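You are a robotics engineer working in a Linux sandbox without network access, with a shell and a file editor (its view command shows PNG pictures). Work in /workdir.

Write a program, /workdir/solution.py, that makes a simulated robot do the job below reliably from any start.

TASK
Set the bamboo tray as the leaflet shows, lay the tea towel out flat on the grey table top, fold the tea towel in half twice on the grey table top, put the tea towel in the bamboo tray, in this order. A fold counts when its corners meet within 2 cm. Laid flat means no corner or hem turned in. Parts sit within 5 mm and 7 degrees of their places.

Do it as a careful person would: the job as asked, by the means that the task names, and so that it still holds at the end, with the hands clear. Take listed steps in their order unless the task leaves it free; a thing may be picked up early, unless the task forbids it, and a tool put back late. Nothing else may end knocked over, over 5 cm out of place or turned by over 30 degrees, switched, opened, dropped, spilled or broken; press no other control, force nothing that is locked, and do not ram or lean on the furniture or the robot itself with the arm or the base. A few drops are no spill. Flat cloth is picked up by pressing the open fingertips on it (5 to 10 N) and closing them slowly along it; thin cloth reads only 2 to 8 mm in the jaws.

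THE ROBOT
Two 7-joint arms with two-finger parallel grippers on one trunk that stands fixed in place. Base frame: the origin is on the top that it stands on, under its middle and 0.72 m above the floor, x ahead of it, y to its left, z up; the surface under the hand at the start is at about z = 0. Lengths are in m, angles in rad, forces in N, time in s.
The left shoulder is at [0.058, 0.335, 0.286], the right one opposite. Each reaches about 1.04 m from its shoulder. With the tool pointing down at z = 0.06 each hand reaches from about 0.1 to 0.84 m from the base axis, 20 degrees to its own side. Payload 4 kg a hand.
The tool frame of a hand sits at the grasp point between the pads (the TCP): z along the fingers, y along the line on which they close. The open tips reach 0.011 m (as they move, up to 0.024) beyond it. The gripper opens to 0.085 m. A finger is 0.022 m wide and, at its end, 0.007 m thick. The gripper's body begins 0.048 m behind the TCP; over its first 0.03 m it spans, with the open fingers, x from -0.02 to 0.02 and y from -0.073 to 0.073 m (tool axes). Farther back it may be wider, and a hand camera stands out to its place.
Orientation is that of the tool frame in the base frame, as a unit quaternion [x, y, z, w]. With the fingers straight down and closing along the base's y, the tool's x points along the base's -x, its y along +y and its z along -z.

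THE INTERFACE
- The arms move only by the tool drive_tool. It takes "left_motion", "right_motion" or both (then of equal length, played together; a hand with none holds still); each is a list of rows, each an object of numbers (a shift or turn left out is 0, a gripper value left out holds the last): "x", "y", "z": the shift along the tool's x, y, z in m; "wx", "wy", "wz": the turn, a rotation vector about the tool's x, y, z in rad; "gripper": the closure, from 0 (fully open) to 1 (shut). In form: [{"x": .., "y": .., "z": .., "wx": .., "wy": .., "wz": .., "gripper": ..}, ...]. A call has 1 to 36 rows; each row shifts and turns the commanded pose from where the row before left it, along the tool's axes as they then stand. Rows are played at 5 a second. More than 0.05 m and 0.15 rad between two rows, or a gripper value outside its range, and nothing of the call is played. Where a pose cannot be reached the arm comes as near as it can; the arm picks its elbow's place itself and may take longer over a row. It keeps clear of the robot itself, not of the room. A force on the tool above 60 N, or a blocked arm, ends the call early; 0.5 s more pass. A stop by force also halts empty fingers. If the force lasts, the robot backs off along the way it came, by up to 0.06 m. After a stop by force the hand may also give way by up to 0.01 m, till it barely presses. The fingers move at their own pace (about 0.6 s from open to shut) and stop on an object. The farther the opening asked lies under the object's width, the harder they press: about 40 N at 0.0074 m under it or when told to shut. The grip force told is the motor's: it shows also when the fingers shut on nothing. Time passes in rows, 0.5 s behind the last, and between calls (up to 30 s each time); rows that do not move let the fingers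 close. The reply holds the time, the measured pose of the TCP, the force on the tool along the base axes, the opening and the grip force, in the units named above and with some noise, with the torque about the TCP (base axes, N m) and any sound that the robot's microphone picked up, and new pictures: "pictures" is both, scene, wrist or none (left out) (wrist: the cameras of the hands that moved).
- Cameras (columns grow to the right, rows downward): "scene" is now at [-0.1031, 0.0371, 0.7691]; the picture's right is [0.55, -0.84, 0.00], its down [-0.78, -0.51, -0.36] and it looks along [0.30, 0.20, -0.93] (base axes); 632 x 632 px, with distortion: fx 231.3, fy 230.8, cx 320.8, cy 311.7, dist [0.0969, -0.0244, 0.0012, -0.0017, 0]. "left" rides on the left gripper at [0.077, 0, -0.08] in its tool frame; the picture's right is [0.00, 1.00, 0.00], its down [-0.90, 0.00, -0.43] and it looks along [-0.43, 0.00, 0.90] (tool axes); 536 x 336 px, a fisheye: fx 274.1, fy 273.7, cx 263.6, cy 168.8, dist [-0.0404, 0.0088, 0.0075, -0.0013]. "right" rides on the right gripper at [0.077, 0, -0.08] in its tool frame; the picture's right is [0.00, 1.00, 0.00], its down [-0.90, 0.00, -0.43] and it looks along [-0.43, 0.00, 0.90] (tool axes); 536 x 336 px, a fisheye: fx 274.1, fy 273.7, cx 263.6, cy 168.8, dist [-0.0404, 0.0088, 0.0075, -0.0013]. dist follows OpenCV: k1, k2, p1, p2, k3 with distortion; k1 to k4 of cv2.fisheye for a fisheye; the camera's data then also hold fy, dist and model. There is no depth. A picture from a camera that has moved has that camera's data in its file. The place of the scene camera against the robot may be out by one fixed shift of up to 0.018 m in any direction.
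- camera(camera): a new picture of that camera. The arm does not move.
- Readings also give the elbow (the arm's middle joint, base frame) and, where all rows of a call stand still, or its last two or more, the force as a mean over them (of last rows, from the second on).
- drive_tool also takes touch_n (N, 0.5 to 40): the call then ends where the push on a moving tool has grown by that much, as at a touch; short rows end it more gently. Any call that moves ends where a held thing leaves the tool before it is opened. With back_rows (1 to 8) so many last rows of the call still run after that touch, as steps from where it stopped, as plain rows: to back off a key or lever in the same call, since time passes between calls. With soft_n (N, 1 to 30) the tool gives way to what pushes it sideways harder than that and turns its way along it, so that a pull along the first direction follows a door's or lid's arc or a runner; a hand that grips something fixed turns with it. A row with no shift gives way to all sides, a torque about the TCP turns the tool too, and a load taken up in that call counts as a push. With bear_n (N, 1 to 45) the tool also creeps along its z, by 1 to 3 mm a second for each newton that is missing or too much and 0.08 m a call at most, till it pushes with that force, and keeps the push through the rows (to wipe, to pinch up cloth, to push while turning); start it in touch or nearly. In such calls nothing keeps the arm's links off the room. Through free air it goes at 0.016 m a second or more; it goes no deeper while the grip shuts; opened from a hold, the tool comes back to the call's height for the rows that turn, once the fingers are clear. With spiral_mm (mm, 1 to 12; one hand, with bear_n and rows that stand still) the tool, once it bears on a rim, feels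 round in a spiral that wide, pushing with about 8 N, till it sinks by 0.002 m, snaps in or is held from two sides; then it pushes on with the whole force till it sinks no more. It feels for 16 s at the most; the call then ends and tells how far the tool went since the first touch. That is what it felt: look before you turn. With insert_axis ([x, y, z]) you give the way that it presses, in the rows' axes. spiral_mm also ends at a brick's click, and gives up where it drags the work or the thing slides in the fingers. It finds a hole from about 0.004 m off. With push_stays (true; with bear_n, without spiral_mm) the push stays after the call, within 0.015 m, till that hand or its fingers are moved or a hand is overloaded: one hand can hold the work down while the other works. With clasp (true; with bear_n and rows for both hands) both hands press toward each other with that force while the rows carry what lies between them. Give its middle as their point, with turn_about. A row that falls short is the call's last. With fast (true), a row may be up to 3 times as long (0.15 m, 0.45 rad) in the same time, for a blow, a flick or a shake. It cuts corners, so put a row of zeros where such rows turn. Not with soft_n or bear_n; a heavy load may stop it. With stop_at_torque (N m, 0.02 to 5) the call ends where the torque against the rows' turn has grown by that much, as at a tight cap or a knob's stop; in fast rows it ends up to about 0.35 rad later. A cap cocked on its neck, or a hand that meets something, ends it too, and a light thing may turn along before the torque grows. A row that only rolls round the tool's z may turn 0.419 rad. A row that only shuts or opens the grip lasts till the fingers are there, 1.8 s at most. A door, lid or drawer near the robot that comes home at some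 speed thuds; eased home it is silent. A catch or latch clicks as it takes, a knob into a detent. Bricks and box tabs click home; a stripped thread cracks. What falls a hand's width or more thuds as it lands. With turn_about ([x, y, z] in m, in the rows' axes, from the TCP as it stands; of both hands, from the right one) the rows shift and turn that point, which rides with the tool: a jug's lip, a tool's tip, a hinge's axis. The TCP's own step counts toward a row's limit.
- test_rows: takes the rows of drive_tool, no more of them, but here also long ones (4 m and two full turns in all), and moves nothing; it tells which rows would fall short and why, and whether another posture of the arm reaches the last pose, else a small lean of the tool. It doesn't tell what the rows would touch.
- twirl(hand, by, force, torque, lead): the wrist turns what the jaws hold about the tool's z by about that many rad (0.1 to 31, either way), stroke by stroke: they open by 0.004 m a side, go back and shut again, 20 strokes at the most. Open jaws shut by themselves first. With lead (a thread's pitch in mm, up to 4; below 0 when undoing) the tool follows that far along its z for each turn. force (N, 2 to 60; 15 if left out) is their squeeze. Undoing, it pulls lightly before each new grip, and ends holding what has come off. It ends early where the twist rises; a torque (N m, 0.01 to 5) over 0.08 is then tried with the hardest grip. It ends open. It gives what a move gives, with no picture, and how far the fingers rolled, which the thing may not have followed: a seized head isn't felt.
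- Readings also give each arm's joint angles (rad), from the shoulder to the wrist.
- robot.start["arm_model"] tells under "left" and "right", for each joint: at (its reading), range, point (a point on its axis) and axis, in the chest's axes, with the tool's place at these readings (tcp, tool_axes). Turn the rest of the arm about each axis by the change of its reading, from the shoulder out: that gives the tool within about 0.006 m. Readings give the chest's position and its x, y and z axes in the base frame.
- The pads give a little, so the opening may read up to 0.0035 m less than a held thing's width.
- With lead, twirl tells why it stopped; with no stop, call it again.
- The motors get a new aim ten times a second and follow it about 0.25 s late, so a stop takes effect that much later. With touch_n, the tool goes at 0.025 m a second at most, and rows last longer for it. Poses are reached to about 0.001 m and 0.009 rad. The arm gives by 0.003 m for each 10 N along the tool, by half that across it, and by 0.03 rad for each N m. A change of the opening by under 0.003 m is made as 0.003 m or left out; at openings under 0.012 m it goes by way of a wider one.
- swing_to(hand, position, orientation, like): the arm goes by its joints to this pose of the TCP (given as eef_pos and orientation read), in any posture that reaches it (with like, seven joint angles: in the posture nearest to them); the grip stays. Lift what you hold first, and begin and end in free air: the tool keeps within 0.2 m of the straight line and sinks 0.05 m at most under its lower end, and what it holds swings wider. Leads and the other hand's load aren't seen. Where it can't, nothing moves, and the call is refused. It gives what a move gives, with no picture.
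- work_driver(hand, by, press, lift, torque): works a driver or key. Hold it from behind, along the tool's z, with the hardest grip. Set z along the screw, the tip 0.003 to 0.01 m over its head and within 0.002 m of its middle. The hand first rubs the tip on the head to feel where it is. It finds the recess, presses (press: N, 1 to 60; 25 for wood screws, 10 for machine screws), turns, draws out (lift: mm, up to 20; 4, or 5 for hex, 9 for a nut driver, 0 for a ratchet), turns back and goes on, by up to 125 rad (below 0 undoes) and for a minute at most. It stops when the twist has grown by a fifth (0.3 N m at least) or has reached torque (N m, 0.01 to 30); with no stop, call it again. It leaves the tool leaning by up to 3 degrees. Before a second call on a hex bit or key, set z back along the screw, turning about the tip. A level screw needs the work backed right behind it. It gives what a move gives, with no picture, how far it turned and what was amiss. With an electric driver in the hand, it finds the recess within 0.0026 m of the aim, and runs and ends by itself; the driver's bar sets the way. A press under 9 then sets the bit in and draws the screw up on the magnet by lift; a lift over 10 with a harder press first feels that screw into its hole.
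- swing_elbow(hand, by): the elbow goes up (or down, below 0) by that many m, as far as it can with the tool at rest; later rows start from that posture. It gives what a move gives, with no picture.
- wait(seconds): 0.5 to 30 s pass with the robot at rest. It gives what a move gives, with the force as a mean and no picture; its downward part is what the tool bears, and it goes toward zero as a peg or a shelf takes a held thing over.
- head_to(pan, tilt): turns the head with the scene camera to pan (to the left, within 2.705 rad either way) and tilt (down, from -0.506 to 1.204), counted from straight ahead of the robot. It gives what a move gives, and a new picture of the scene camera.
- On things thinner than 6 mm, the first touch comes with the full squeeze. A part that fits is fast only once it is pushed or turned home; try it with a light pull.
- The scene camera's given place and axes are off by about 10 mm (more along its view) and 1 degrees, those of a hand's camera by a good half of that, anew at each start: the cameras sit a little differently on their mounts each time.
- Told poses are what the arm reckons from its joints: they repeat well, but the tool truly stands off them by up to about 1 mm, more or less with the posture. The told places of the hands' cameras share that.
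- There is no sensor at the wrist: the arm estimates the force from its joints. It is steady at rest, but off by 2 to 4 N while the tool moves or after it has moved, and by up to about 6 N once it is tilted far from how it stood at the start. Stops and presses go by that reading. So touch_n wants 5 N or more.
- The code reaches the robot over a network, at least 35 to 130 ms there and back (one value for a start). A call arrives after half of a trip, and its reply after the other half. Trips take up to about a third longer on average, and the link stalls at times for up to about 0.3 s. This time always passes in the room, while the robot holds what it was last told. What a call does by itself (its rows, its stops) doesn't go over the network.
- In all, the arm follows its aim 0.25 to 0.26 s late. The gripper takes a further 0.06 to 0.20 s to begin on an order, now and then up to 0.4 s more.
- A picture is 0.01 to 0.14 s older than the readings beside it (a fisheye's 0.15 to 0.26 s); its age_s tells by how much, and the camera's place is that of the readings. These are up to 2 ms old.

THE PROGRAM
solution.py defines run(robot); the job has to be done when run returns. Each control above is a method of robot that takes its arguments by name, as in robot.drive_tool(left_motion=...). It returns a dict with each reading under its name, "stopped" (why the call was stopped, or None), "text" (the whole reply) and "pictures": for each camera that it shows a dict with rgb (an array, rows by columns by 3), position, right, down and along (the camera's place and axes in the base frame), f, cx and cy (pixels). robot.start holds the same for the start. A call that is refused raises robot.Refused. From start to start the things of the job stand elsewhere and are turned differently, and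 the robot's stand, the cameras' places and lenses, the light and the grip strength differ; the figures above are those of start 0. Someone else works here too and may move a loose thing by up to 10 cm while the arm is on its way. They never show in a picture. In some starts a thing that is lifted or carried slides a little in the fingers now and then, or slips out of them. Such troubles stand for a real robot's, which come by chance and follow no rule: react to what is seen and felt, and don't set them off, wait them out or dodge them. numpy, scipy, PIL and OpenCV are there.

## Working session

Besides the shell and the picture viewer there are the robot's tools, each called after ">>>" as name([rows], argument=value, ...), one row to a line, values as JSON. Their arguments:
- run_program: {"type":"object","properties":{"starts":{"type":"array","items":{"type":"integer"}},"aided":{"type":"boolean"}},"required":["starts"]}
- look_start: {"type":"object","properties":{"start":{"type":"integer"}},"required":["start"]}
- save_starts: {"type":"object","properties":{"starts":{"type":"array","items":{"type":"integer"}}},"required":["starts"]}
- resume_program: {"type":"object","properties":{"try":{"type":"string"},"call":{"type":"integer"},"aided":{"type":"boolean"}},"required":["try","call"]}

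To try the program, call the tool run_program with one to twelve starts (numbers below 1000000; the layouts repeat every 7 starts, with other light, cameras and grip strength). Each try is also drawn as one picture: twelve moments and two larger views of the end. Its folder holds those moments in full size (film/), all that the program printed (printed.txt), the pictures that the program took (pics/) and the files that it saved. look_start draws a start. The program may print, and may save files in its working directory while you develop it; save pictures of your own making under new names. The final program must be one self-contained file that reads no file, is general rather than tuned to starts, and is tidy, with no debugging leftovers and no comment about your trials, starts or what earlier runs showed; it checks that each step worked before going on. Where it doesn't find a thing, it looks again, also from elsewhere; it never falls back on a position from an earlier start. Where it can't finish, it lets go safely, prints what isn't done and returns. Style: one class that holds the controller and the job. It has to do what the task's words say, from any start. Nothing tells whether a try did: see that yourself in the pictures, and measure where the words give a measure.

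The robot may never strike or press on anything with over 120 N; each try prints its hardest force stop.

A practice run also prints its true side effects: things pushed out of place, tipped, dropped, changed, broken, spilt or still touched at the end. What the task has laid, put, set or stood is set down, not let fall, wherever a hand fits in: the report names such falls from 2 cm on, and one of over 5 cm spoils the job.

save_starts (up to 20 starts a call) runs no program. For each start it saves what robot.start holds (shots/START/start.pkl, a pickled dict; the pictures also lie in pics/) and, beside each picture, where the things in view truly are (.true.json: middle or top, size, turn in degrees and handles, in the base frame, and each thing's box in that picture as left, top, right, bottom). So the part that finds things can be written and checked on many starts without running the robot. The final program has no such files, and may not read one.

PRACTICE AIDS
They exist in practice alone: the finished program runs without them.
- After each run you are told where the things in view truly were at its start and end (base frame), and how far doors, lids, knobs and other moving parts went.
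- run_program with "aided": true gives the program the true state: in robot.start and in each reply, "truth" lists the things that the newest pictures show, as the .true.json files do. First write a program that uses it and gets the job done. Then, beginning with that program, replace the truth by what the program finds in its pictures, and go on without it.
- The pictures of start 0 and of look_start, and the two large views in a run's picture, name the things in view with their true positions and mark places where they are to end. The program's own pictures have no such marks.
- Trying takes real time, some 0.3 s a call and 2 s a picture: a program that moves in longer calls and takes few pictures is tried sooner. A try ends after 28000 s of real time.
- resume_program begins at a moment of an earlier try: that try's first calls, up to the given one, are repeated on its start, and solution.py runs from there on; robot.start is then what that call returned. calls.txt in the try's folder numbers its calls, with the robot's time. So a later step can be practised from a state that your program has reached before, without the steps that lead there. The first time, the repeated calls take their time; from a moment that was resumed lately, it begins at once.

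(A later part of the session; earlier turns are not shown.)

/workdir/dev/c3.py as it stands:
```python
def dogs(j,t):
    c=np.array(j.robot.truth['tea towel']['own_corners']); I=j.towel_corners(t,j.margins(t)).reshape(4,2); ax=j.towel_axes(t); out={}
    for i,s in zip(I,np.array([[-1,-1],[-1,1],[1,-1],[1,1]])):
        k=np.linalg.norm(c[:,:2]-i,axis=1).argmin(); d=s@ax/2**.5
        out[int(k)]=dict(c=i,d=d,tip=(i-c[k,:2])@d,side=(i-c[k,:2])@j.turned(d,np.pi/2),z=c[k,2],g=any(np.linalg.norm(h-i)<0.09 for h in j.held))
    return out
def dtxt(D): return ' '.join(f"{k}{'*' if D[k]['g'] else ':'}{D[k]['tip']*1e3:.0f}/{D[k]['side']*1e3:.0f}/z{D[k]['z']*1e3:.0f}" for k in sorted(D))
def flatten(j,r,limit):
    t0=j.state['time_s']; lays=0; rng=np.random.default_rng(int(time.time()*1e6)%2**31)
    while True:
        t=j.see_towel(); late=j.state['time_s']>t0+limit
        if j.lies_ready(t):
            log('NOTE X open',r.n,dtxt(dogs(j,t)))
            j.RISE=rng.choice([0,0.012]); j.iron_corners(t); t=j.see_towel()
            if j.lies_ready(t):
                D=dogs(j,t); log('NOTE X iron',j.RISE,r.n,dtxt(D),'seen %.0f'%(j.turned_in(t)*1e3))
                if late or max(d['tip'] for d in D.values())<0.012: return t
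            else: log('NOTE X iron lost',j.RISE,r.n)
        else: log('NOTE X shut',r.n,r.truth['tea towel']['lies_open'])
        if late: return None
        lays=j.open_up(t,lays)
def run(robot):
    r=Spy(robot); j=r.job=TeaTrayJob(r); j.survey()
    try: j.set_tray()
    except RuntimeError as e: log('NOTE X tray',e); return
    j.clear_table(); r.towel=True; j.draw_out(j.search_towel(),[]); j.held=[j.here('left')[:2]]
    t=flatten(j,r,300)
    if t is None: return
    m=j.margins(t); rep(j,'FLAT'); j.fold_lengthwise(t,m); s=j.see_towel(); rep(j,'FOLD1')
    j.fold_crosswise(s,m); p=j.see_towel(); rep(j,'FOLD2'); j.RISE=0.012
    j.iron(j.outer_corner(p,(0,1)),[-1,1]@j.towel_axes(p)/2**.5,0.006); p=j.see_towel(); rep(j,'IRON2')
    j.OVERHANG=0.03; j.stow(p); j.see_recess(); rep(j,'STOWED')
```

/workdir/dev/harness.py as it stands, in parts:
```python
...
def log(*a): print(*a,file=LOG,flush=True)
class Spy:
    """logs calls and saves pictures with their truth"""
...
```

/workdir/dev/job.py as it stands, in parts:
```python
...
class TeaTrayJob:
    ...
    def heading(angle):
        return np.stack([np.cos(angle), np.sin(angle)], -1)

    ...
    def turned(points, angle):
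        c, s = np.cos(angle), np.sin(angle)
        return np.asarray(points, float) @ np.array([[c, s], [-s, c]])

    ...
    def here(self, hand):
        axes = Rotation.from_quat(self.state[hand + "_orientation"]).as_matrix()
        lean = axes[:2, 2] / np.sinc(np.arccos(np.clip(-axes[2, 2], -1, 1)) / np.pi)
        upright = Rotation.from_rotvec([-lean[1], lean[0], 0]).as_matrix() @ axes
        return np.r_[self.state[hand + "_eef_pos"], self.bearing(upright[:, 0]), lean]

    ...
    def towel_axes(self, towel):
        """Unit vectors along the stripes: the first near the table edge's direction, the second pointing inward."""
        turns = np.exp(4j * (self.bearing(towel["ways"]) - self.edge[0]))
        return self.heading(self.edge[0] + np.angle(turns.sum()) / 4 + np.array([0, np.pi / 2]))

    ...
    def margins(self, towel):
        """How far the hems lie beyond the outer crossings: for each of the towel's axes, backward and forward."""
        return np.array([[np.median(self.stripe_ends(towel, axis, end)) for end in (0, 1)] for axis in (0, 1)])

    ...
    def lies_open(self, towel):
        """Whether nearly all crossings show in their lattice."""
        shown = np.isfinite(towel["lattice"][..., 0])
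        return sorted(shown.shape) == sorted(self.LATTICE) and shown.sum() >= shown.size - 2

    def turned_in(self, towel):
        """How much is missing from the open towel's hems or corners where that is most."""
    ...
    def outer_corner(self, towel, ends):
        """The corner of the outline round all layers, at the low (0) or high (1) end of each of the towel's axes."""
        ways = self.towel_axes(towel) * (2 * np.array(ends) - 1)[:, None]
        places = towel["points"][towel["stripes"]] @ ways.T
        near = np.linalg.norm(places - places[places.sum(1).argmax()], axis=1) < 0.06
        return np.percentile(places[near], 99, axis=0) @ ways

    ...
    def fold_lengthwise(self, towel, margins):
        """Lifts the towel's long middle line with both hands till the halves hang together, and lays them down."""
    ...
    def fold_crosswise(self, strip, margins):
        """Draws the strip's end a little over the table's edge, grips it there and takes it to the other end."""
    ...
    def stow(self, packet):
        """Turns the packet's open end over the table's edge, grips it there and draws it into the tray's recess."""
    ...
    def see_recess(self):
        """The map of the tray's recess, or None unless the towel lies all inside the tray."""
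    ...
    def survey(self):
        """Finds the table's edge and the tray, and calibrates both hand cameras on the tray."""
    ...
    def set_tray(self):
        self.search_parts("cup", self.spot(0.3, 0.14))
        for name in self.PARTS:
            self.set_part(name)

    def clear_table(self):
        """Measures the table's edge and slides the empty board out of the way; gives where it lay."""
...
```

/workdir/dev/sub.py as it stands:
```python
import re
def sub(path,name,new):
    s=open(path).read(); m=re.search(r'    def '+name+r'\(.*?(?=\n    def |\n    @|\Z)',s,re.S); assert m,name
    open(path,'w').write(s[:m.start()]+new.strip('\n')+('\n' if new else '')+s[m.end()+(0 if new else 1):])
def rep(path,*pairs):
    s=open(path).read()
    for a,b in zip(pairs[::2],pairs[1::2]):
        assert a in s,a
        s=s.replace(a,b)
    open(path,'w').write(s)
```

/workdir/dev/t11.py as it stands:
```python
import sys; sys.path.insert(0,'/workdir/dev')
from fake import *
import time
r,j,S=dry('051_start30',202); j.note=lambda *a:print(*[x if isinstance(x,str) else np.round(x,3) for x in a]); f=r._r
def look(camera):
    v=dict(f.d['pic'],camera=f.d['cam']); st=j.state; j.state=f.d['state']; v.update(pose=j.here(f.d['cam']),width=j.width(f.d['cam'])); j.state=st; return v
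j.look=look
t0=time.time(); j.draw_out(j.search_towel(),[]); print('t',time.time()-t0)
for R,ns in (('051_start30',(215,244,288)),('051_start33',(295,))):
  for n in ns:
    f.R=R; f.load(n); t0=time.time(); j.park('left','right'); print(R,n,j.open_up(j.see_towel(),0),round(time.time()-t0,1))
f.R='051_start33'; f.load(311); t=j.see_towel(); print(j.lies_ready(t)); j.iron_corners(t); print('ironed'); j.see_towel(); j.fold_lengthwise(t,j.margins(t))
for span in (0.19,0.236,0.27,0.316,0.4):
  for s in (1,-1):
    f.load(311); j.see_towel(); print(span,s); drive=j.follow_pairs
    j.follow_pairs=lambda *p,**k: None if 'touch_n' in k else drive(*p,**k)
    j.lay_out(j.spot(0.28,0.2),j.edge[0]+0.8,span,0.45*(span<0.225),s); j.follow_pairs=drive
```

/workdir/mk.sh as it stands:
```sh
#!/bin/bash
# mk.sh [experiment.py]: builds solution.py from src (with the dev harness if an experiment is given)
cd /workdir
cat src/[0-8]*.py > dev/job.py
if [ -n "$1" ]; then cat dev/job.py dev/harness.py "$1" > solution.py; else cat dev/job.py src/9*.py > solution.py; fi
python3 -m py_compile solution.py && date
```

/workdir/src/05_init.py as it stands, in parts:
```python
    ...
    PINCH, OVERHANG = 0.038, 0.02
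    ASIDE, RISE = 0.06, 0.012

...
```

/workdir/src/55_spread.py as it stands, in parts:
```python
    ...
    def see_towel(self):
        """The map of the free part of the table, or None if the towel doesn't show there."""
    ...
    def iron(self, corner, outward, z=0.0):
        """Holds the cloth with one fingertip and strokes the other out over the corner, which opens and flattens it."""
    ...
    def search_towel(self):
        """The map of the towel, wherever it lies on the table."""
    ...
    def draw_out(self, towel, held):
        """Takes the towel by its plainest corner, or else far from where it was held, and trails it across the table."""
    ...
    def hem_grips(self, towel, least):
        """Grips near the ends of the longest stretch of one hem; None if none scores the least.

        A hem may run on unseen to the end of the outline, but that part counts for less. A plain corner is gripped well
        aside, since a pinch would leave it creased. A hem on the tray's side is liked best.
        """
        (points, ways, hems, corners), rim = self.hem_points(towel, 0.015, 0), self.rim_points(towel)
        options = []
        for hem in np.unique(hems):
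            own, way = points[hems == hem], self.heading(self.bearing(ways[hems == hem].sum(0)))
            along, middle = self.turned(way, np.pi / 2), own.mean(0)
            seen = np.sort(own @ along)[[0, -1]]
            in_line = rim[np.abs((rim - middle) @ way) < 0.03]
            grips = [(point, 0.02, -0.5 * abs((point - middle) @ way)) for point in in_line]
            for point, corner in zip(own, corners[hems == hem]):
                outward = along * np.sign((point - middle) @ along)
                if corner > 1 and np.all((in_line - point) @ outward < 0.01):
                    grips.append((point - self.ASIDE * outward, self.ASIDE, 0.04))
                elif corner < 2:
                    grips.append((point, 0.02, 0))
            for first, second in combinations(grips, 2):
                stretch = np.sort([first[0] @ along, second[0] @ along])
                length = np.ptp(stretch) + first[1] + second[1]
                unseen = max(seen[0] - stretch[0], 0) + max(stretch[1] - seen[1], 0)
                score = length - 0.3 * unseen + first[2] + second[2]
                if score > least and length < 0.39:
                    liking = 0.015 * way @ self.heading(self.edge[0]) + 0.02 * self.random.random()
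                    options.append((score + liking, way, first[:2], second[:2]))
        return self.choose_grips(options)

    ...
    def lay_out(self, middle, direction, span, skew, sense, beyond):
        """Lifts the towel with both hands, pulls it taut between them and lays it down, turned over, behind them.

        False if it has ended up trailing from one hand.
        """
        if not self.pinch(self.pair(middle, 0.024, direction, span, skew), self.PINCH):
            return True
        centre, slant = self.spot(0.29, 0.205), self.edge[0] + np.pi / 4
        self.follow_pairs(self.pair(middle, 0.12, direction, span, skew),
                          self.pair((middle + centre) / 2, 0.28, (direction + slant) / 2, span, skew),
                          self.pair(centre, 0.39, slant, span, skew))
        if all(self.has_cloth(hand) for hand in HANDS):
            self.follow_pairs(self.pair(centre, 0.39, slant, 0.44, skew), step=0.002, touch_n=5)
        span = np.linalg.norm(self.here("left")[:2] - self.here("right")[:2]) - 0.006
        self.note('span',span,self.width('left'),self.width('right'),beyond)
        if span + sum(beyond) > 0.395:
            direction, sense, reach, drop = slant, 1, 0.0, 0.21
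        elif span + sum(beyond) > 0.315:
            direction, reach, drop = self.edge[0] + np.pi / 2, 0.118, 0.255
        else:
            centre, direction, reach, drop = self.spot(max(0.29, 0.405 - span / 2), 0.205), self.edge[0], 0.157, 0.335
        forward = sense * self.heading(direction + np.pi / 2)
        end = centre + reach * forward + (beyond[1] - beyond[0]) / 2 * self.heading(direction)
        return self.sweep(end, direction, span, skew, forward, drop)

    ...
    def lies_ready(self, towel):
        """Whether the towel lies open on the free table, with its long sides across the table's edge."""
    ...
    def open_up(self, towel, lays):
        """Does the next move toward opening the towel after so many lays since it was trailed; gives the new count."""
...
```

View /workdir/v/a.png

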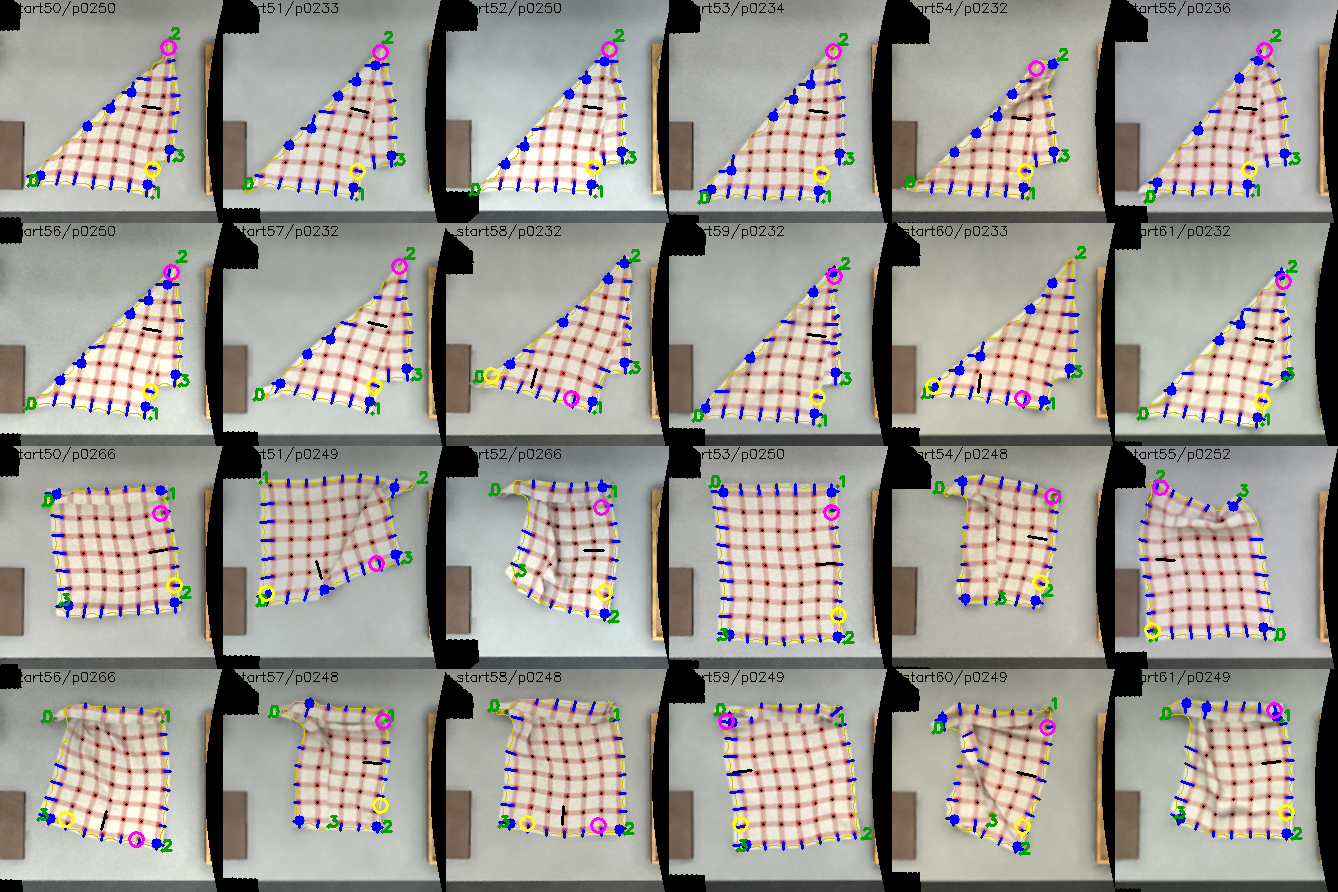

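```bash
cd /workdir; cat > /tmp/e.py <<'EOF'
import sys; sys.path.insert(0,'dev')
from sub import *
rep('src/55_spread.py','liking = 0.015 * way @ self.heading(self.edge[0]) +','liking = way @ self.turned(self.LIKE, self.edge[0]) +')
rep('src/05_init.py','    ASIDE, RISE = 0.06, 0.012','    ASIDE, RISE, LIKE = 0.06, 0.012, (0.015, 0)')
s=open('dev/c3.py').read()
open('dev/c4.py','w').write(s[:s.index('def flatten')]+'''def flatten(j,r,limit):
    t0=j.state['time_s']; lays=0; rng=np.random.default_rng(int(time.time()*1e6)%2**31); mode=rng.choice(['long35','short60','long60','short60']); aside=rng.choice([0.06,0.075]); log('NOTE X',mode,aside)
    while True:
        t=j.see_towel(); late=j.state['time_s']>t0+limit
        if t is not None and j.lies_open(t):
            D=dogs(j,t); ready=j.lies_ready(t); log('NOTE X open',r.n,dtxt(D),'seen %.0f'%(j.turned_in(t)*1e3),ready)
            if ready and (late or max(max(d['tip'],d['z']) for d in D.values())<0.011): return t
        else: log('NOTE X shut',r.n,r.truth['tea towel']['lies_open'])
        if late: return None
        j.ASIDE,j.LIKE=aside,(0.015,0)
        if lays==1: j.ASIDE,j.LIKE=dict(long35=(0.035,(0.1,0)),long60=(0.06,(0.1,0)),short60=(0.06,(0,-0.15)))[mode]
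        lays=j.open_up(t,lays)
def run(robot):
    r=Spy(robot); j=r.job=TeaTrayJob(r); j.survey()
    try: j.set_tray()
    except RuntimeError as e: log('NOTE X tray',e); return
    j.clear_table(); r.towel=True; j.draw_out(j.search_towel(),[]); j.held=[j.here('left')[:2]]
    t=flatten(j,r,280)
    if t is None: return
    m=j.margins(t); rep(j,'FLAT'); j.fold_lengthwise(t,m); s=j.see_towel(); rep(j,'FOLD1')
    j.fold_crosswise(s,m); p=j.see_towel(); rep(j,'FOLD2'); j.RISE=0.012
    j.iron(j.outer_corner(p,(0,1)),[-1,1]@j.towel_axes(p)/2**.5,0.006); p=j.see_towel(); rep(j,'IRON2')
    j.OVERHANG=0.03; j.stow(p); j.see_recess(); rep(j,'STOWED')
''')
rep('dev/t11.py',"0.45*(span<0.225),s)","0.45*(span<0.225),s,b)","for span in (0.19,0.236,0.27,0.316,0.4):","for span,b in ((0.16,(0.06,0.06)),(0.2,(0.02,0.06)),(0.21,(0.075,0.075)),(0.24,(0.06,0.06)),(0.28,(0.02,0.06)),(0.28,(0.06,0.02)),(0.316,(0.02,0.02)),(0.4,(0.02,0.02))):")
EOF
python3 /tmp/e.py; ./mk.sh dev/c4.py; python3 dev/t11.py 2>&1 | tail -60
```

```text
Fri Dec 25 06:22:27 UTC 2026
t 0.3695247173309326
grips 0.336 [0.371 0.218] 66.77 0.336
span 0.434 0.003 0.003 [0.02 0.02]
UNREACHABLE left [ 0.421  0.381  0.034 -1.578 -0.     0.   ]
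UNREACHABLE left [ 0.421  0.381  0.034 -1.578 -0.     0.   ]
051_start30 215 1 0.5
grips 0.391 [0.305 0.263] 42.135 0.391
span 0.434 0.003 0.003 [0.02 0.02]
UNREACHABLE left [ 0.421  0.381  0.034 -1.578  0.    -0.   ]
UNREACHABLE left [ 0.421  0.381  0.034 -1.578  0.    -0.   ]
051_start30 244 1 0.6
grips 0.362 [0.307 0.249] 46.005 0.362
span 0.434 0.003 0.003 [0.02 0.02]
UNREACHABLE left [ 0.421  0.381  0.034 -1.578  0.    -0.   ]
UNREACHABLE left [ 0.421  0.381  0.034 -1.578  0.    -0.   ]
051_start30 288 1 1.6
grips 0.4 [0.319 0.199] 130.587 0.4
span 0.434 0.003 0.003 [0.02 0.02]
UNREACHABLE left [ 0.421  0.381  0.034 -1.578 -0.     0.   ]
UNREACHABLE left [ 0.421  0.381  0.034 -1.578 -0.     0.   ]
051_start33 295 1 0.9
ready [[0.138 0.417]
 [0.155 0.435]] [[ 0.013 -0.001]
 [ 0.367  0.357]]
True
ironed
0.16 1
span 0.154 0.003 0.003 [0.06 0.06]
UNREACHABLE left [ 0.4    0.392  0.034 -1.913 -0.    -0.   ]
UNREACHABLE left [ 0.4    0.392  0.034 -1.913 -0.    -0.   ]
0.16 -1
span 0.154 0.003 0.003 [0.06 0.06]
0.2 1
span 0.194 0.003 0.003 [0.02 0.06]
0.2 -1
span 0.194 0.003 0.003 [0.02 0.06]
0.21 1
span 0.204 0.003 0.003 [0.075 0.075]
0.21 -1
span 0.204 0.003 0.003 [0.075 0.075]
0.24 1
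span 0.234 0.003 0.003 [0.06 0.06]
0.24 -1
span 0.234 0.003 0.003 [0.06 0.06]
0.28 1
span 0.274 0.003 0.003 [0.02 0.06]
0.28 -1
span 0.274 0.003 0.003 [0.02 0.06]
0.28 1
span 0.274 0.003 0.003 [0.06 0.02]
0.28 -1
span 0.274 0.003 0.003 [0.06 0.02]
0.316 1
span 0.31 0.003 0.003 [0.02 0.02]
0.316 -1
span 0.31 0.003 0.003 [0.02 0.02]
0.4 1
span 0.394 0.003 0.003 [0.02 0.02]
0.4 -1
span 0.394 0.003 0.003 [0.02 0.02]
```

```bash
cd /workdir; sed -i 's/0.405 - span \/ 2/0.415 - span \/ 2/' src/55_spread.py; ./mk.sh dev/c4.py
```

```text
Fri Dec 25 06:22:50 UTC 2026
```

>>> run_program(starts=[62,63,64,65,66,67,68,69,70,71,72,73], aided=true)

```text
start 62: the program ran to its end; ended at 763 s after 381 calls; force stops 0; side effects: none; picture: runs/055_start62/film.png
truly, at the start (base frame, m): brewing cup middle [0.402, 0.113, 0.037], turned 34.0 degrees; steel infuser middle [0.27, 0.023, 0.032], turned 34.0 degrees; china lid middle [0.391, 0.006, 0.021], turned 34.0 degrees; tasting bowl middle [0.316, -0.045, 0.027], turned 34.0 degrees; sample jar middle [0.458, 0.048, 0.032], turned 34.0 degrees; sand timer middle [0.333, 0.072, 0.042], turned 34.0 degrees; tea towel middle [0.588, 0.655, 0.017], its own corners [[0.648, 0.542, 0.001], [0.746, 0.611, 0.001], [0.558, 0.821, 0.001], [0.446, 0.727, 0.001]], 43% lying open; grey table top top [0.235, 0.289, 0.0], turned -135.0 degrees; bamboo tray top [0.589, 0.309, 0.006], turned 45.0 degrees; short parts board middle [0.359, 0.035, 0.003], turned 34.0 degrees; tasting leaflet middle [0.206, 0.612, 0.133], turned 45.0 degrees; bamboo tray middle [0.56, 0.338, 0.012], turned 45.0 degrees
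truly, at the end (base frame, m): brewing cup middle [0.413, 0.352, 0.037], turned 62.0 degrees; steel infuser middle [0.414, 0.351, 0.052], turned 83.0 degrees; china lid middle [0.414, 0.351, 0.086], turned 63.0 degrees; tasting bowl middle [0.469, 0.407, 0.027], turned 62.0 degrees; sample jar middle [0.517, 0.456, 0.032], turned 62.0 degrees; sand timer middle [0.554, 0.493, 0.042], turned 63.0 degrees; tea towel middle [0.592, 0.312, 0.015], its own corners [[0.556, 0.196, 0.009], [0.55, 0.2, 0.008], [0.539, 0.198, 0.009], [0.56, 0.317, 0.007]], 28% lying open; grey table top top [0.235, 0.289, 0.0], turned -135.0 degrees; bamboo tray top [0.588, 0.308, 0.006], turned 45.0 degrees; bamboo tray middle [0.559, 0.337, 0.012], turned 45.0 degrees; tasting leaflet middle [0.206, 0.612, 0.133], turned 45.0 degrees

start 63: the program ran to its end; ended at 663 s after 328 calls; force stops 0; side effects: none; picture: runs/055_start63/film.png
truly, at the start (base frame, m): brewing cup middle [0.418, 0.117, 0.037], turned 32.0 degrees; steel infuser middle [0.283, 0.031, 0.032], turned 32.0 degrees; china lid middle [0.403, 0.01, 0.021], turned 32.0 degrees; tasting bowl middle [0.327, -0.038, 0.027], turned 32.0 degrees; sample jar middle [0.472, 0.051, 0.032], turned 32.0 degrees; sand timer middle [0.348, 0.078, 0.042], turned 32.0 degrees; tea towel middle [0.589, 0.655, 0.017], its own corners [[0.648, 0.542, 0.001], [0.747, 0.611, 0.001], [0.558, 0.821, 0.001], [0.446, 0.727, 0.001]], 43% lying open; grey table top top [0.235, 0.288, 0.0], turned -135.0 degrees; bamboo tray top [0.589, 0.309, 0.006], turned 45.0 degrees; short parts board middle [0.372, 0.04, 0.003], turned 32.0 degrees; bamboo tray middle [0.56, 0.338, 0.012], turned 45.0 degrees; tasting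 leaflet middle [0.19, 0.602, 0.133], turned 45.0 degrees
truly, at the end (base frame, m): brewing cup middle [0.414, 0.354, 0.037], turned 60.0 degrees; steel infuser middle [0.414, 0.354, 0.052], turned 21.0 degrees; china lid middle [0.414, 0.354, 0.086], turned 59.0 degrees; tasting bowl middle [0.469, 0.409, 0.027], turned 62.0 degrees; sample jar middle [0.518, 0.458, 0.032], turned 61.0 degrees; sand timer middle [0.555, 0.494, 0.042], turned 61.0 degrees; tea towel middle [0.325, 0.043, 0.01], its own corners [[0.343, 0.003, 0.001], [0.324, -0.081, 0.02], [0.505, 0.125, 0.007], [0.249, 0.238, 0.003]], 67% lying open; grey table top top [0.235, 0.288, 0.0], turned -135.0 degrees; bamboo tray top [0.589, 0.309, 0.006], turned 45.0 degrees; bamboo tray middle [0.56, 0.338, 0.012], turned 45.0 degrees; tasting leaflet middle [0.19, 0.602, 0.133], turned 45.0 degrees

start 64: the program ran to its end; ended at 651 s after 333 calls; force stops 0; side effects: none; picture: runs/055_start64/film.png
truly, at the start (base frame, m): brewing cup middle [0.396, 0.122, 0.037], turned 40.0 degrees; steel infuser middle [0.274, 0.019, 0.032], turned 40.0 degrees; china lid middle [0.396, 0.014, 0.021], turned 40.0 degrees; tasting bowl middle [0.327, -0.044, 0.027], turned 40.0 degrees; sample jar middle [0.459, 0.064, 0.032], turned 40.0 degrees; sand timer middle [0.332, 0.074, 0.042], turned 40.0 degrees; tea towel middle [0.588, 0.655, 0.017], its own corners [[0.648, 0.542, 0.001], [0.746, 0.611, 0.001], [0.558, 0.821, 0.001], [0.446, 0.727, 0.001]], 43% lying open; grey table top top [0.235, 0.289, 0.0], turned -135.0 degrees; bamboo tray top [0.589, 0.309, 0.006], turned 45.0 degrees; tasting leaflet middle [0.227, 0.585, 0.133], turned 46.0 degrees; short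 parts board middle [0.361, 0.04, 0.003], turned 40.0 degrees; bamboo tray middle [0.56, 0.338, 0.012], turned 45.0 degrees
truly, at the end (base frame, m): brewing cup middle [0.413, 0.354, 0.037], turned 70.0 degrees; steel infuser middle [0.413, 0.353, 0.052], turned 89.0 degrees; china lid middle [0.413, 0.354, 0.086], turned 69.0 degrees; tasting bowl middle [0.468, 0.41, 0.027], turned 69.0 degrees; sample jar middle [0.517, 0.459, 0.032], turned 69.0 degrees; sand timer middle [0.554, 0.496, 0.042], turned 69.0 degrees; tea towel middle [0.312, 0.05, 0.002], its own corners [[0.537, -0.003, 0.0], [0.32, -0.161, 0.014], [0.101, 0.099, 0.016], [0.31, 0.27, 0.001]], 98% lying open; grey table top top [0.235, 0.289, 0.0], turned -135.0 degrees; bamboo tray top [0.589, 0.309, 0.006], turned 45.0 degrees; bamboo tray middle [0.56, 0.338, 0.012], turned 45.0 degrees; tasting leaflet middle [0.227, 0.585, 0.133], turned 46.0 degrees

start 65: the program ran to its end; ended at 732 s after 384 calls; force stops 0; side effects: none; picture: runs/055_start65/film.png
truly, at the start (base frame, m): brewing cup middle [0.408, 0.128, 0.037], turned 36.0 degrees; steel infuser middle [0.279, 0.033, 0.032], turned 36.0 degrees; china lid middle [0.4, 0.02, 0.021], turned 36.0 degrees; tasting bowl middle [0.328, -0.033, 0.027], turned 36.0 degrees; sample jar middle [0.467, 0.065, 0.032], turned 36.0 degrees; sand timer middle [0.341, 0.084, 0.042], turned 36.0 degrees; tea towel middle [0.589, 0.655, 0.017], its own corners [[0.648, 0.542, 0.001], [0.747, 0.611, 0.001], [0.558, 0.821, 0.001], [0.446, 0.727, 0.001]], 43% lying open; grey table top top [0.235, 0.288, 0.0], turned -135.0 degrees; bamboo tray top [0.589, 0.309, 0.006], turned 45.0 degrees; tasting leaflet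 middle [0.219, 0.565, 0.133], turned 40.0 degrees; short parts board middle [0.367, 0.048, 0.003], turned 36.0 degrees; bamboo tray middle [0.56, 0.338, 0.012], turned 45.0 degrees
truly, at the end (base frame, m): brewing cup middle [0.413, 0.355, 0.037], turned 63.0 degrees; steel infuser middle [0.413, 0.354, 0.052], turned 85.0 degrees; china lid middle [0.413, 0.354, 0.086], turned 65.0 degrees; tasting bowl middle [0.469, 0.41, 0.027], turned 66.0 degrees; sample jar middle [0.517, 0.458, 0.032], turned 65.0 degrees; sand timer middle [0.554, 0.495, 0.042], turned 65.0 degrees; tea towel middle [0.413, 0.018, 0.007], its own corners [[0.341, -0.037, 0.002], [0.513, 0.065, 0.023], [0.383, -0.132, 0.019], [0.22, 0.082, 0.003]], 51% lying open; grey table top top [0.235, 0.288, 0.0], turned -135.0 degrees; bamboo tray top [0.589, 0.309, 0.006], turned 45.0 degrees; bamboo tray middle [0.56, 0.338, 0.012], turned 45.0 degrees; tasting leaflet middle [0.219, 0.565, 0.133], turned 40.0 degrees

start 66: the program ran to its end; ended at 671 s after 329 calls; force stops 0; side effects: none; picture: runs/055_start66/film.png
truly, at the start (base frame, m): brewing cup middle [0.368, 0.116, 0.037], turned 48.0 degrees; steel infuser middle [0.261, -0.003, 0.032], turned 48.0 degrees; china lid middle [0.382, 0.009, 0.021], turned 48.0 degrees; tasting bowl middle [0.322, -0.058, 0.027], turned 48.0 degrees; sample jar middle [0.438, 0.066, 0.032], turned 48.0 degrees; sand timer middle [0.311, 0.06, 0.042], turned 48.0 degrees; tea towel middle [0.588, 0.655, 0.017], its own corners [[0.648, 0.542, 0.001], [0.746, 0.611, 0.001], [0.558, 0.821, 0.001], [0.446, 0.727, 0.001]], 43% lying open; grey table top top [0.235, 0.289, 0.0], turned -135.0 degrees; bamboo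 tray top [0.589, 0.309, 0.006], turned 45.0 degrees; short parts board middle [0.344, 0.03, 0.003], turned 48.0 degrees; tasting leaflet middle [0.204, 0.595, 0.133], turned 58.0 degrees; bamboo tray middle [0.56, 0.338, 0.012], turned 45.0 degrees
truly, at the end (base frame, m): brewing cup middle [0.414, 0.352, 0.037], turned 76.0 degrees; steel infuser middle [0.413, 0.351, 0.052], turned 87.0 degrees; china lid middle [0.414, 0.352, 0.086], turned 77.0 degrees; tasting bowl middle [0.469, 0.409, 0.027], turned 76.0 degrees; sample jar middle [0.517, 0.457, 0.032], turned 77.0 degrees; sand timer middle [0.555, 0.494, 0.042], turned 77.0 degrees; tea towel middle [0.29, 0.083, 0.003], its own corners [[0.346, -0.106, 0.022], [0.469, 0.054, 0.001], [0.243, 0.283, 0.001], [0.08, 0.102, 0.014]], 92% lying open; grey table top top [0.235, 0.289, 0.0], turned -135.0 degrees; bamboo tray top [0.589, 0.309, 0.006], turned 45.0 degrees; bamboo tray middle [0.56, 0.338, 0.012], turned 45.0 degrees; tasting leaflet middle [0.204, 0.595, 0.133], turned 58.0 degrees

start 67: the program ran to its end; ended at 356 s after 232 calls; force stops 0; side effects: none; picture: runs/055_start67/film.png
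truly, at the start (base frame, m): brewing cup middle [0.408, 0.124, 0.037], turned 40.0 degrees; steel infuser middle [0.286, 0.02, 0.032], turned 40.0 degrees; china lid middle [0.408, 0.016, 0.021], turned 40.0 degrees; tasting bowl middle [0.339, -0.042, 0.027], turned 40.0 degrees; sample jar middle [0.471, 0.065, 0.032], turned 40.0 degrees; sand timer middle [0.344, 0.076, 0.042], turned 40.0 degrees; tea towel middle [0.588, 0.655, 0.017], its own corners [[0.648, 0.542, 0.001], [0.746, 0.611, 0.001], [0.558, 0.821, 0.001], [0.446, 0.727, 0.001]], 43% lying open; grey table top top [0.235, 0.289, 0.0], turned -135.0 degrees; bamboo tray top [0.589, 0.309, 0.006], turned 45.0 degrees; short parts board middle [0.373, 0.041, 0.003], turned 40.0 degrees; tasting leaflet middle [0.189, 0.62, 0.133], turned 41.0 degrees; bamboo tray middle [0.56, 0.338, 0.012], turned 45.0 degrees
truly, at the end (base frame, m): brewing cup middle [0.414, 0.353, 0.037], turned 73.0 degrees; steel infuser middle [0.414, 0.353, 0.052], turned 89.0 degrees; china lid middle [0.415, 0.353, 0.086], turned 71.0 degrees; tasting bowl middle [0.469, 0.409, 0.027], turned 69.0 degrees; sample jar middle [0.518, 0.457, 0.032], turned 67.0 degrees; sand timer middle [0.409, 0.127, 0.017], turned 28.0 degrees; tea towel middle [0.588, 0.655, 0.017], its own corners [[0.648, 0.542, 0.001], [0.746, 0.611, 0.001], [0.558, 0.821, 0.001], [0.446, 0.727, 0.001]], 43% lying open; grey table top top [0.235, 0.289, 0.0], turned -135.0 degrees; bamboo tray top [0.589, 0.309, 0.006], turned 45.0 degrees; bamboo tray middle [0.56, 0.338, 0.012], turned 45.0 degrees; short parts board middle [0.373, 0.041, 0.003], turned 40.0 degrees; tasting leaflet middle [0.189, 0.62, 0.133], turned 41.0 degrees

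start 68: the program ran to its end; ended at 757 s after 378 calls; force stops 0; side effects: none; picture: runs/055_start68/film.png
truly, at the start (base frame, m): brewing cup middle [0.388, 0.118, 0.037], turned 35.0 degrees; steel infuser middle [0.258, 0.025, 0.032], turned 35.0 degrees; china lid middle [0.379, 0.01, 0.021], turned 35.0 degrees; tasting bowl middle [0.306, -0.042, 0.027], turned 35.0 degrees; sample jar middle [0.446, 0.054, 0.032], turned 35.0 degrees; sand timer middle [0.32, 0.075, 0.042], turned 35.0 degrees; tea towel middle [0.588, 0.655, 0.017], its own corners [[0.648, 0.542, 0.001], [0.746, 0.611, 0.001], [0.558, 0.821, 0.001], [0.446, 0.727, 0.001]], 43% lying open; grey table top top [0.235, 0.289, 0.0], turned -135.0 degrees; bamboo tray top [0.589, 0.309, 0.006], turned 45.0 degrees; tasting leaflet middle [0.223, 0.575, 0.133], turned 53.0 degrees; short parts board middle [0.346, 0.039, 0.003], turned 35.0 degrees; bamboo tray middle [0.56, 0.338, 0.012], turned 45.0 degrees
truly, at the end (base frame, m): brewing cup middle [0.413, 0.354, 0.037], turned 64.0 degrees; steel infuser middle [0.412, 0.354, 0.052], turned 84.0 degrees; china lid middle [0.413, 0.354, 0.086], turned 71.0 degrees; tasting bowl middle [0.469, 0.411, 0.027], turned 64.0 degrees; sample jar middle [0.517, 0.459, 0.032], turned 64.0 degrees; sand timer middle [0.554, 0.496, 0.042], turned 64.0 degrees; tea towel middle [0.344, 0.109, 0.005], its own corners [[0.294, -0.118, 0.008], [0.498, 0.064, 0.001], [0.305, 0.328, 0.015], [0.327, 0.103, 0.001]], 51% lying open; grey table top top [0.235, 0.289, 0.0], turned -135.0 degrees; bamboo tray top [0.589, 0.309, 0.006], turned 45.0 degrees; bamboo tray middle [0.56, 0.338, 0.012], turned 45.0 degrees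; tasting leaflet middle [0.223, 0.575, 0.133], turned 53.0 degrees

start 69: the program ran to its end; ended at 687 s after 326 calls; force stops 0; side effects: none; picture: runs/055_start69/film.png
truly, at the start (base frame, m): brewing cup middle [0.402, 0.113, 0.037], turned 34.0 degrees; steel infuser middle [0.27, 0.023, 0.032], turned 34.0 degrees; china lid middle [0.391, 0.006, 0.021], turned 34.0 degrees; tasting bowl middle [0.316, -0.045, 0.027], turned 34.0 degrees; sample jar middle [0.458, 0.048, 0.032], turned 34.0 degrees; sand timer middle [0.333, 0.072, 0.042], turned 34.0 degrees; tea towel middle [0.588, 0.655, 0.017], its own corners [[0.648, 0.542, 0.001], [0.746, 0.611, 0.001], [0.558, 0.821, 0.001], [0.446, 0.727, 0.001]], 43% lying open; grey table top top [0.235, 0.289, 0.0], turned -135.0 degrees; bamboo tray top [0.589, 0.309, 0.006], turned 45.0 degrees; short parts board middle [0.359, 0.035, 0.003], turned 34.0 degrees; tasting leaflet middle [0.206, 0.612, 0.133], turned 45.0 degrees; bamboo tray middle [0.56, 0.338, 0.012], turned 45.0 degrees
truly, at the end (base frame, m): brewing cup middle [0.413, 0.355, 0.037], turned 63.0 degrees; steel infuser middle [0.413, 0.355, 0.052], turned 82.0 degrees; china lid middle [0.414, 0.356, 0.086], turned 61.0 degrees; tasting bowl middle [0.468, 0.41, 0.027], turned 64.0 degrees; sample jar middle [0.517, 0.459, 0.032], turned 63.0 degrees; sand timer middle [0.555, 0.495, 0.042], turned 62.0 degrees; tea towel middle [0.473, 0.01, 0.013], its own corners [[0.467, 0.056, 0.008], [0.523, 0.065, 0.007], [0.522, 0.096, 0.016], [0.371, -0.075, 0.012]], 24% lying open; grey table top top [0.235, 0.289, 0.0], turned -135.0 degrees; bamboo tray top [0.589, 0.309, 0.006], turned 45.0 degrees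; bamboo tray middle [0.56, 0.338, 0.012], turned 45.0 degrees; tasting leaflet middle [0.206, 0.612, 0.133], turned 45.0 degrees

start 70: the program ran to its end; ended at 693 s after 325 calls; force stops 0; side effects: none; picture: runs/055_start70/film.png
truly, at the start (base frame, m): brewing cup middle [0.418, 0.117, 0.037], turned 32.0 degrees; steel infuser middle [0.283, 0.031, 0.032], turned 32.0 degrees; china lid middle [0.403, 0.01, 0.021], turned 32.0 degrees; tasting bowl middle [0.327, -0.038, 0.027], turned 32.0 degrees; sample jar middle [0.472, 0.051, 0.032], turned 32.0 degrees; sand timer middle [0.348, 0.078, 0.042], turned 32.0 degrees; tea towel middle [0.589, 0.655, 0.017], its own corners [[0.648, 0.542, 0.001], [0.747, 0.611, 0.001], [0.558, 0.821, 0.001], [0.446, 0.727, 0.001]], 43% lying open; grey table top top [0.235, 0.288, 0.0], turned -135.0 degrees; bamboo tray top [0.589, 0.309, 0.006], turned 45.0 degrees; short parts board middle [0.372, 0.04, 0.003], turned 32.0 degrees; tasting leaflet middle [0.19, 0.602, 0.133], turned 45.0 degrees; bamboo tray middle [0.56, 0.338, 0.012], turned 45.0 degrees
truly, at the end (base frame, m): brewing cup middle [0.414, 0.355, 0.037], turned 61.0 degrees; steel infuser middle [0.414, 0.355, 0.052], turned 91.0 degrees; china lid middle [0.414, 0.357, 0.086], turned 56.0 degrees; tasting bowl middle [0.47, 0.411, 0.027], turned 61.0 degrees; sample jar middle [0.518, 0.46, 0.032], turned 60.0 degrees; sand timer middle [0.555, 0.497, 0.042], turned 60.0 degrees; tea towel middle [0.294, 0.149, 0.004], its own corners [[0.118, 0.129, 0.032], [0.321, 0.28, 0.002], [0.508, 0.095, 0.004], [0.273, -0.02, 0.001]], 80% lying open; grey table top top [0.235, 0.288, 0.0], turned -135.0 degrees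; bamboo tray top [0.59, 0.31, 0.006], turned 45.0 degrees; bamboo tray middle [0.561, 0.339, 0.012], turned 45.0 degrees; tasting leaflet middle [0.19, 0.602, 0.133], turned 45.0 degrees

start 71: the program ran to its end; ended at 801 s after 398 calls; force stops 0; side effects: none; picture: runs/055_start71/film.png
truly, at the start (base frame, m): brewing cup middle [0.396, 0.122, 0.037], turned 40.0 degrees; steel infuser middle [0.274, 0.019, 0.032], turned 40.0 degrees; china lid middle [0.396, 0.014, 0.021], turned 40.0 degrees; tasting bowl middle [0.327, -0.044, 0.027], turned 40.0 degrees; sample jar middle [0.459, 0.064, 0.032], turned 40.0 degrees; sand timer middle [0.332, 0.074, 0.042], turned 40.0 degrees; tea towel middle [0.588, 0.655, 0.017], its own corners [[0.648, 0.542, 0.001], [0.746, 0.611, 0.001], [0.558, 0.821, 0.001], [0.446, 0.727, 0.001]], 43% lying open; grey table top top [0.235, 0.289, 0.0], turned -135.0 degrees; bamboo tray top [0.589, 0.309, 0.006], turned 45.0 degrees; short parts board middle [0.361, 0.04, 0.003], turned 40.0 degrees; tasting leaflet middle [0.227, 0.585, 0.133], turned 46.0 degrees; bamboo tray middle [0.56, 0.338, 0.012], turned 45.0 degrees
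truly, at the end (base frame, m): brewing cup middle [0.413, 0.353, 0.037], turned 69.0 degrees; steel infuser middle [0.414, 0.351, 0.052], turned 89.0 degrees; china lid middle [0.414, 0.35, 0.086], turned 69.0 degrees; tasting bowl middle [0.47, 0.409, 0.027], turned 69.0 degrees; sample jar middle [0.518, 0.457, 0.032], turned 69.0 degrees; sand timer middle [0.554, 0.494, 0.042], turned 69.0 degrees; tea towel middle [0.583, 0.31, 0.011], its own corners [[0.544, 0.208, 0.007], [0.557, 0.214, 0.009], [0.546, 0.204, 0.009], [0.567, 0.205, 0.011]], 28% lying open; grey table top top [0.235, 0.289, 0.0], turned -135.0 degrees; bamboo tray top [0.589, 0.309, 0.006], turned 45.0 degrees; bamboo tray middle [0.56, 0.338, 0.012], turned 45.0 degrees; tasting leaflet middle [0.227, 0.585, 0.133], turned 46.0 degrees

start 72: the program ran to its end; ended at 741 s after 379 calls; force stops 0; side effects: none; picture: runs/055_start72/film.png
truly, at the start (base frame, m): brewing cup middle [0.408, 0.128, 0.037], turned 36.0 degrees; steel infuser middle [0.279, 0.033, 0.032], turned 36.0 degrees; china lid middle [0.4, 0.02, 0.021], turned 36.0 degrees; tasting bowl middle [0.328, -0.033, 0.027], turned 36.0 degrees; sample jar middle [0.467, 0.065, 0.032], turned 36.0 degrees; sand timer middle [0.341, 0.084, 0.042], turned 36.0 degrees; tea towel middle [0.589, 0.655, 0.017], its own corners [[0.648, 0.542, 0.001], [0.747, 0.611, 0.001], [0.558, 0.821, 0.001], [0.446, 0.727, 0.001]], 43% lying open; grey table top top [0.235, 0.288, 0.0], turned -135.0 degrees; bamboo tray top [0.589, 0.309, 0.006], turned 45.0 degrees; tasting leaflet middle [0.219, 0.565, 0.133], turned 40.0 degrees; short parts board middle [0.367, 0.048, 0.003], turned 36.0 degrees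; bamboo tray middle [0.56, 0.338, 0.012], turned 45.0 degrees
truly, at the end (base frame, m): brewing cup middle [0.414, 0.354, 0.037], turned 71.0 degrees; steel infuser middle [0.412, 0.354, 0.052], turned 85.0 degrees; china lid middle [0.413, 0.354, 0.086], turned 65.0 degrees; tasting bowl middle [0.468, 0.409, 0.027], turned 65.0 degrees; sample jar middle [0.517, 0.458, 0.032], turned 65.0 degrees; sand timer middle [0.554, 0.494, 0.042], turned 57.0 degrees; tea towel middle [0.306, 0.054, 0.002], its own corners [[0.528, -0.019, 0.005], [0.316, -0.111, 0.002], [0.097, 0.117, 0.017], [0.309, 0.225, 0.001]], 89% lying open; grey table top top [0.235, 0.288, 0.0], turned -135.0 degrees; bamboo tray top [0.589, 0.309, 0.006], turned 45.0 degrees; bamboo tray middle [0.56, 0.338, 0.012], turned 45.0 degrees; tasting leaflet middle [0.219, 0.565, 0.133], turned 40.0 degrees

start 73: the program ran to its end; ended at 842 s after 412 calls; force stops 0; side effects: none; picture: runs/055_start73/film.png
truly, at the start (base frame, m): brewing cup middle [0.368, 0.116, 0.037], turned 48.0 degrees; steel infuser middle [0.261, -0.003, 0.032], turned 48.0 degrees; china lid middle [0.382, 0.009, 0.021], turned 48.0 degrees; tasting bowl middle [0.322, -0.058, 0.027], turned 48.0 degrees; sample jar middle [0.438, 0.066, 0.032], turned 48.0 degrees; sand timer middle [0.311, 0.06, 0.042], turned 48.0 degrees; tea towel middle [0.588, 0.655, 0.017], its own corners [[0.648, 0.542, 0.001], [0.746, 0.611, 0.001], [0.558, 0.821, 0.001], [0.446, 0.727, 0.001]], 43% lying open; grey table top top [0.235, 0.289, 0.0], turned -135.0 degrees; bamboo tray top [0.589, 0.309, 0.006], turned 45.0 degrees; short parts board middle [0.344, 0.03, 0.003], turned 48.0 degrees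; tasting leaflet middle [0.204, 0.595, 0.133], turned 58.0 degrees; bamboo tray middle [0.56, 0.338, 0.012], turned 45.0 degrees
truly, at the end (base frame, m): brewing cup middle [0.413, 0.353, 0.037], turned 77.0 degrees; steel infuser middle [0.413, 0.353, 0.052], turned 29.0 degrees; china lid middle [0.414, 0.354, 0.086], turned 76.0 degrees; tasting bowl middle [0.47, 0.41, 0.027], turned 76.0 degrees; sample jar middle [0.517, 0.457, 0.032], turned 76.0 degrees; sand timer middle [0.554, 0.494, 0.042], turned 77.0 degrees; tea towel middle [0.403, -0.019, 0.005], its own corners [[0.515, -0.045, -0.003], [0.468, -0.04, 0.005], [0.507, -0.048, -0.003], [0.502, -0.035, -0.007]], 27% lying open; grey table top top [0.235, 0.289, 0.0], turned -135.0 degrees; bamboo tray top [0.589, 0.309, 0.006], turned 45.0 degrees; bamboo tray middle [0.56, 0.338, 0.012], turned 45.0 degrees; tasting leaflet middle [0.204, 0.595, 0.133], turned 58.0 degrees
```

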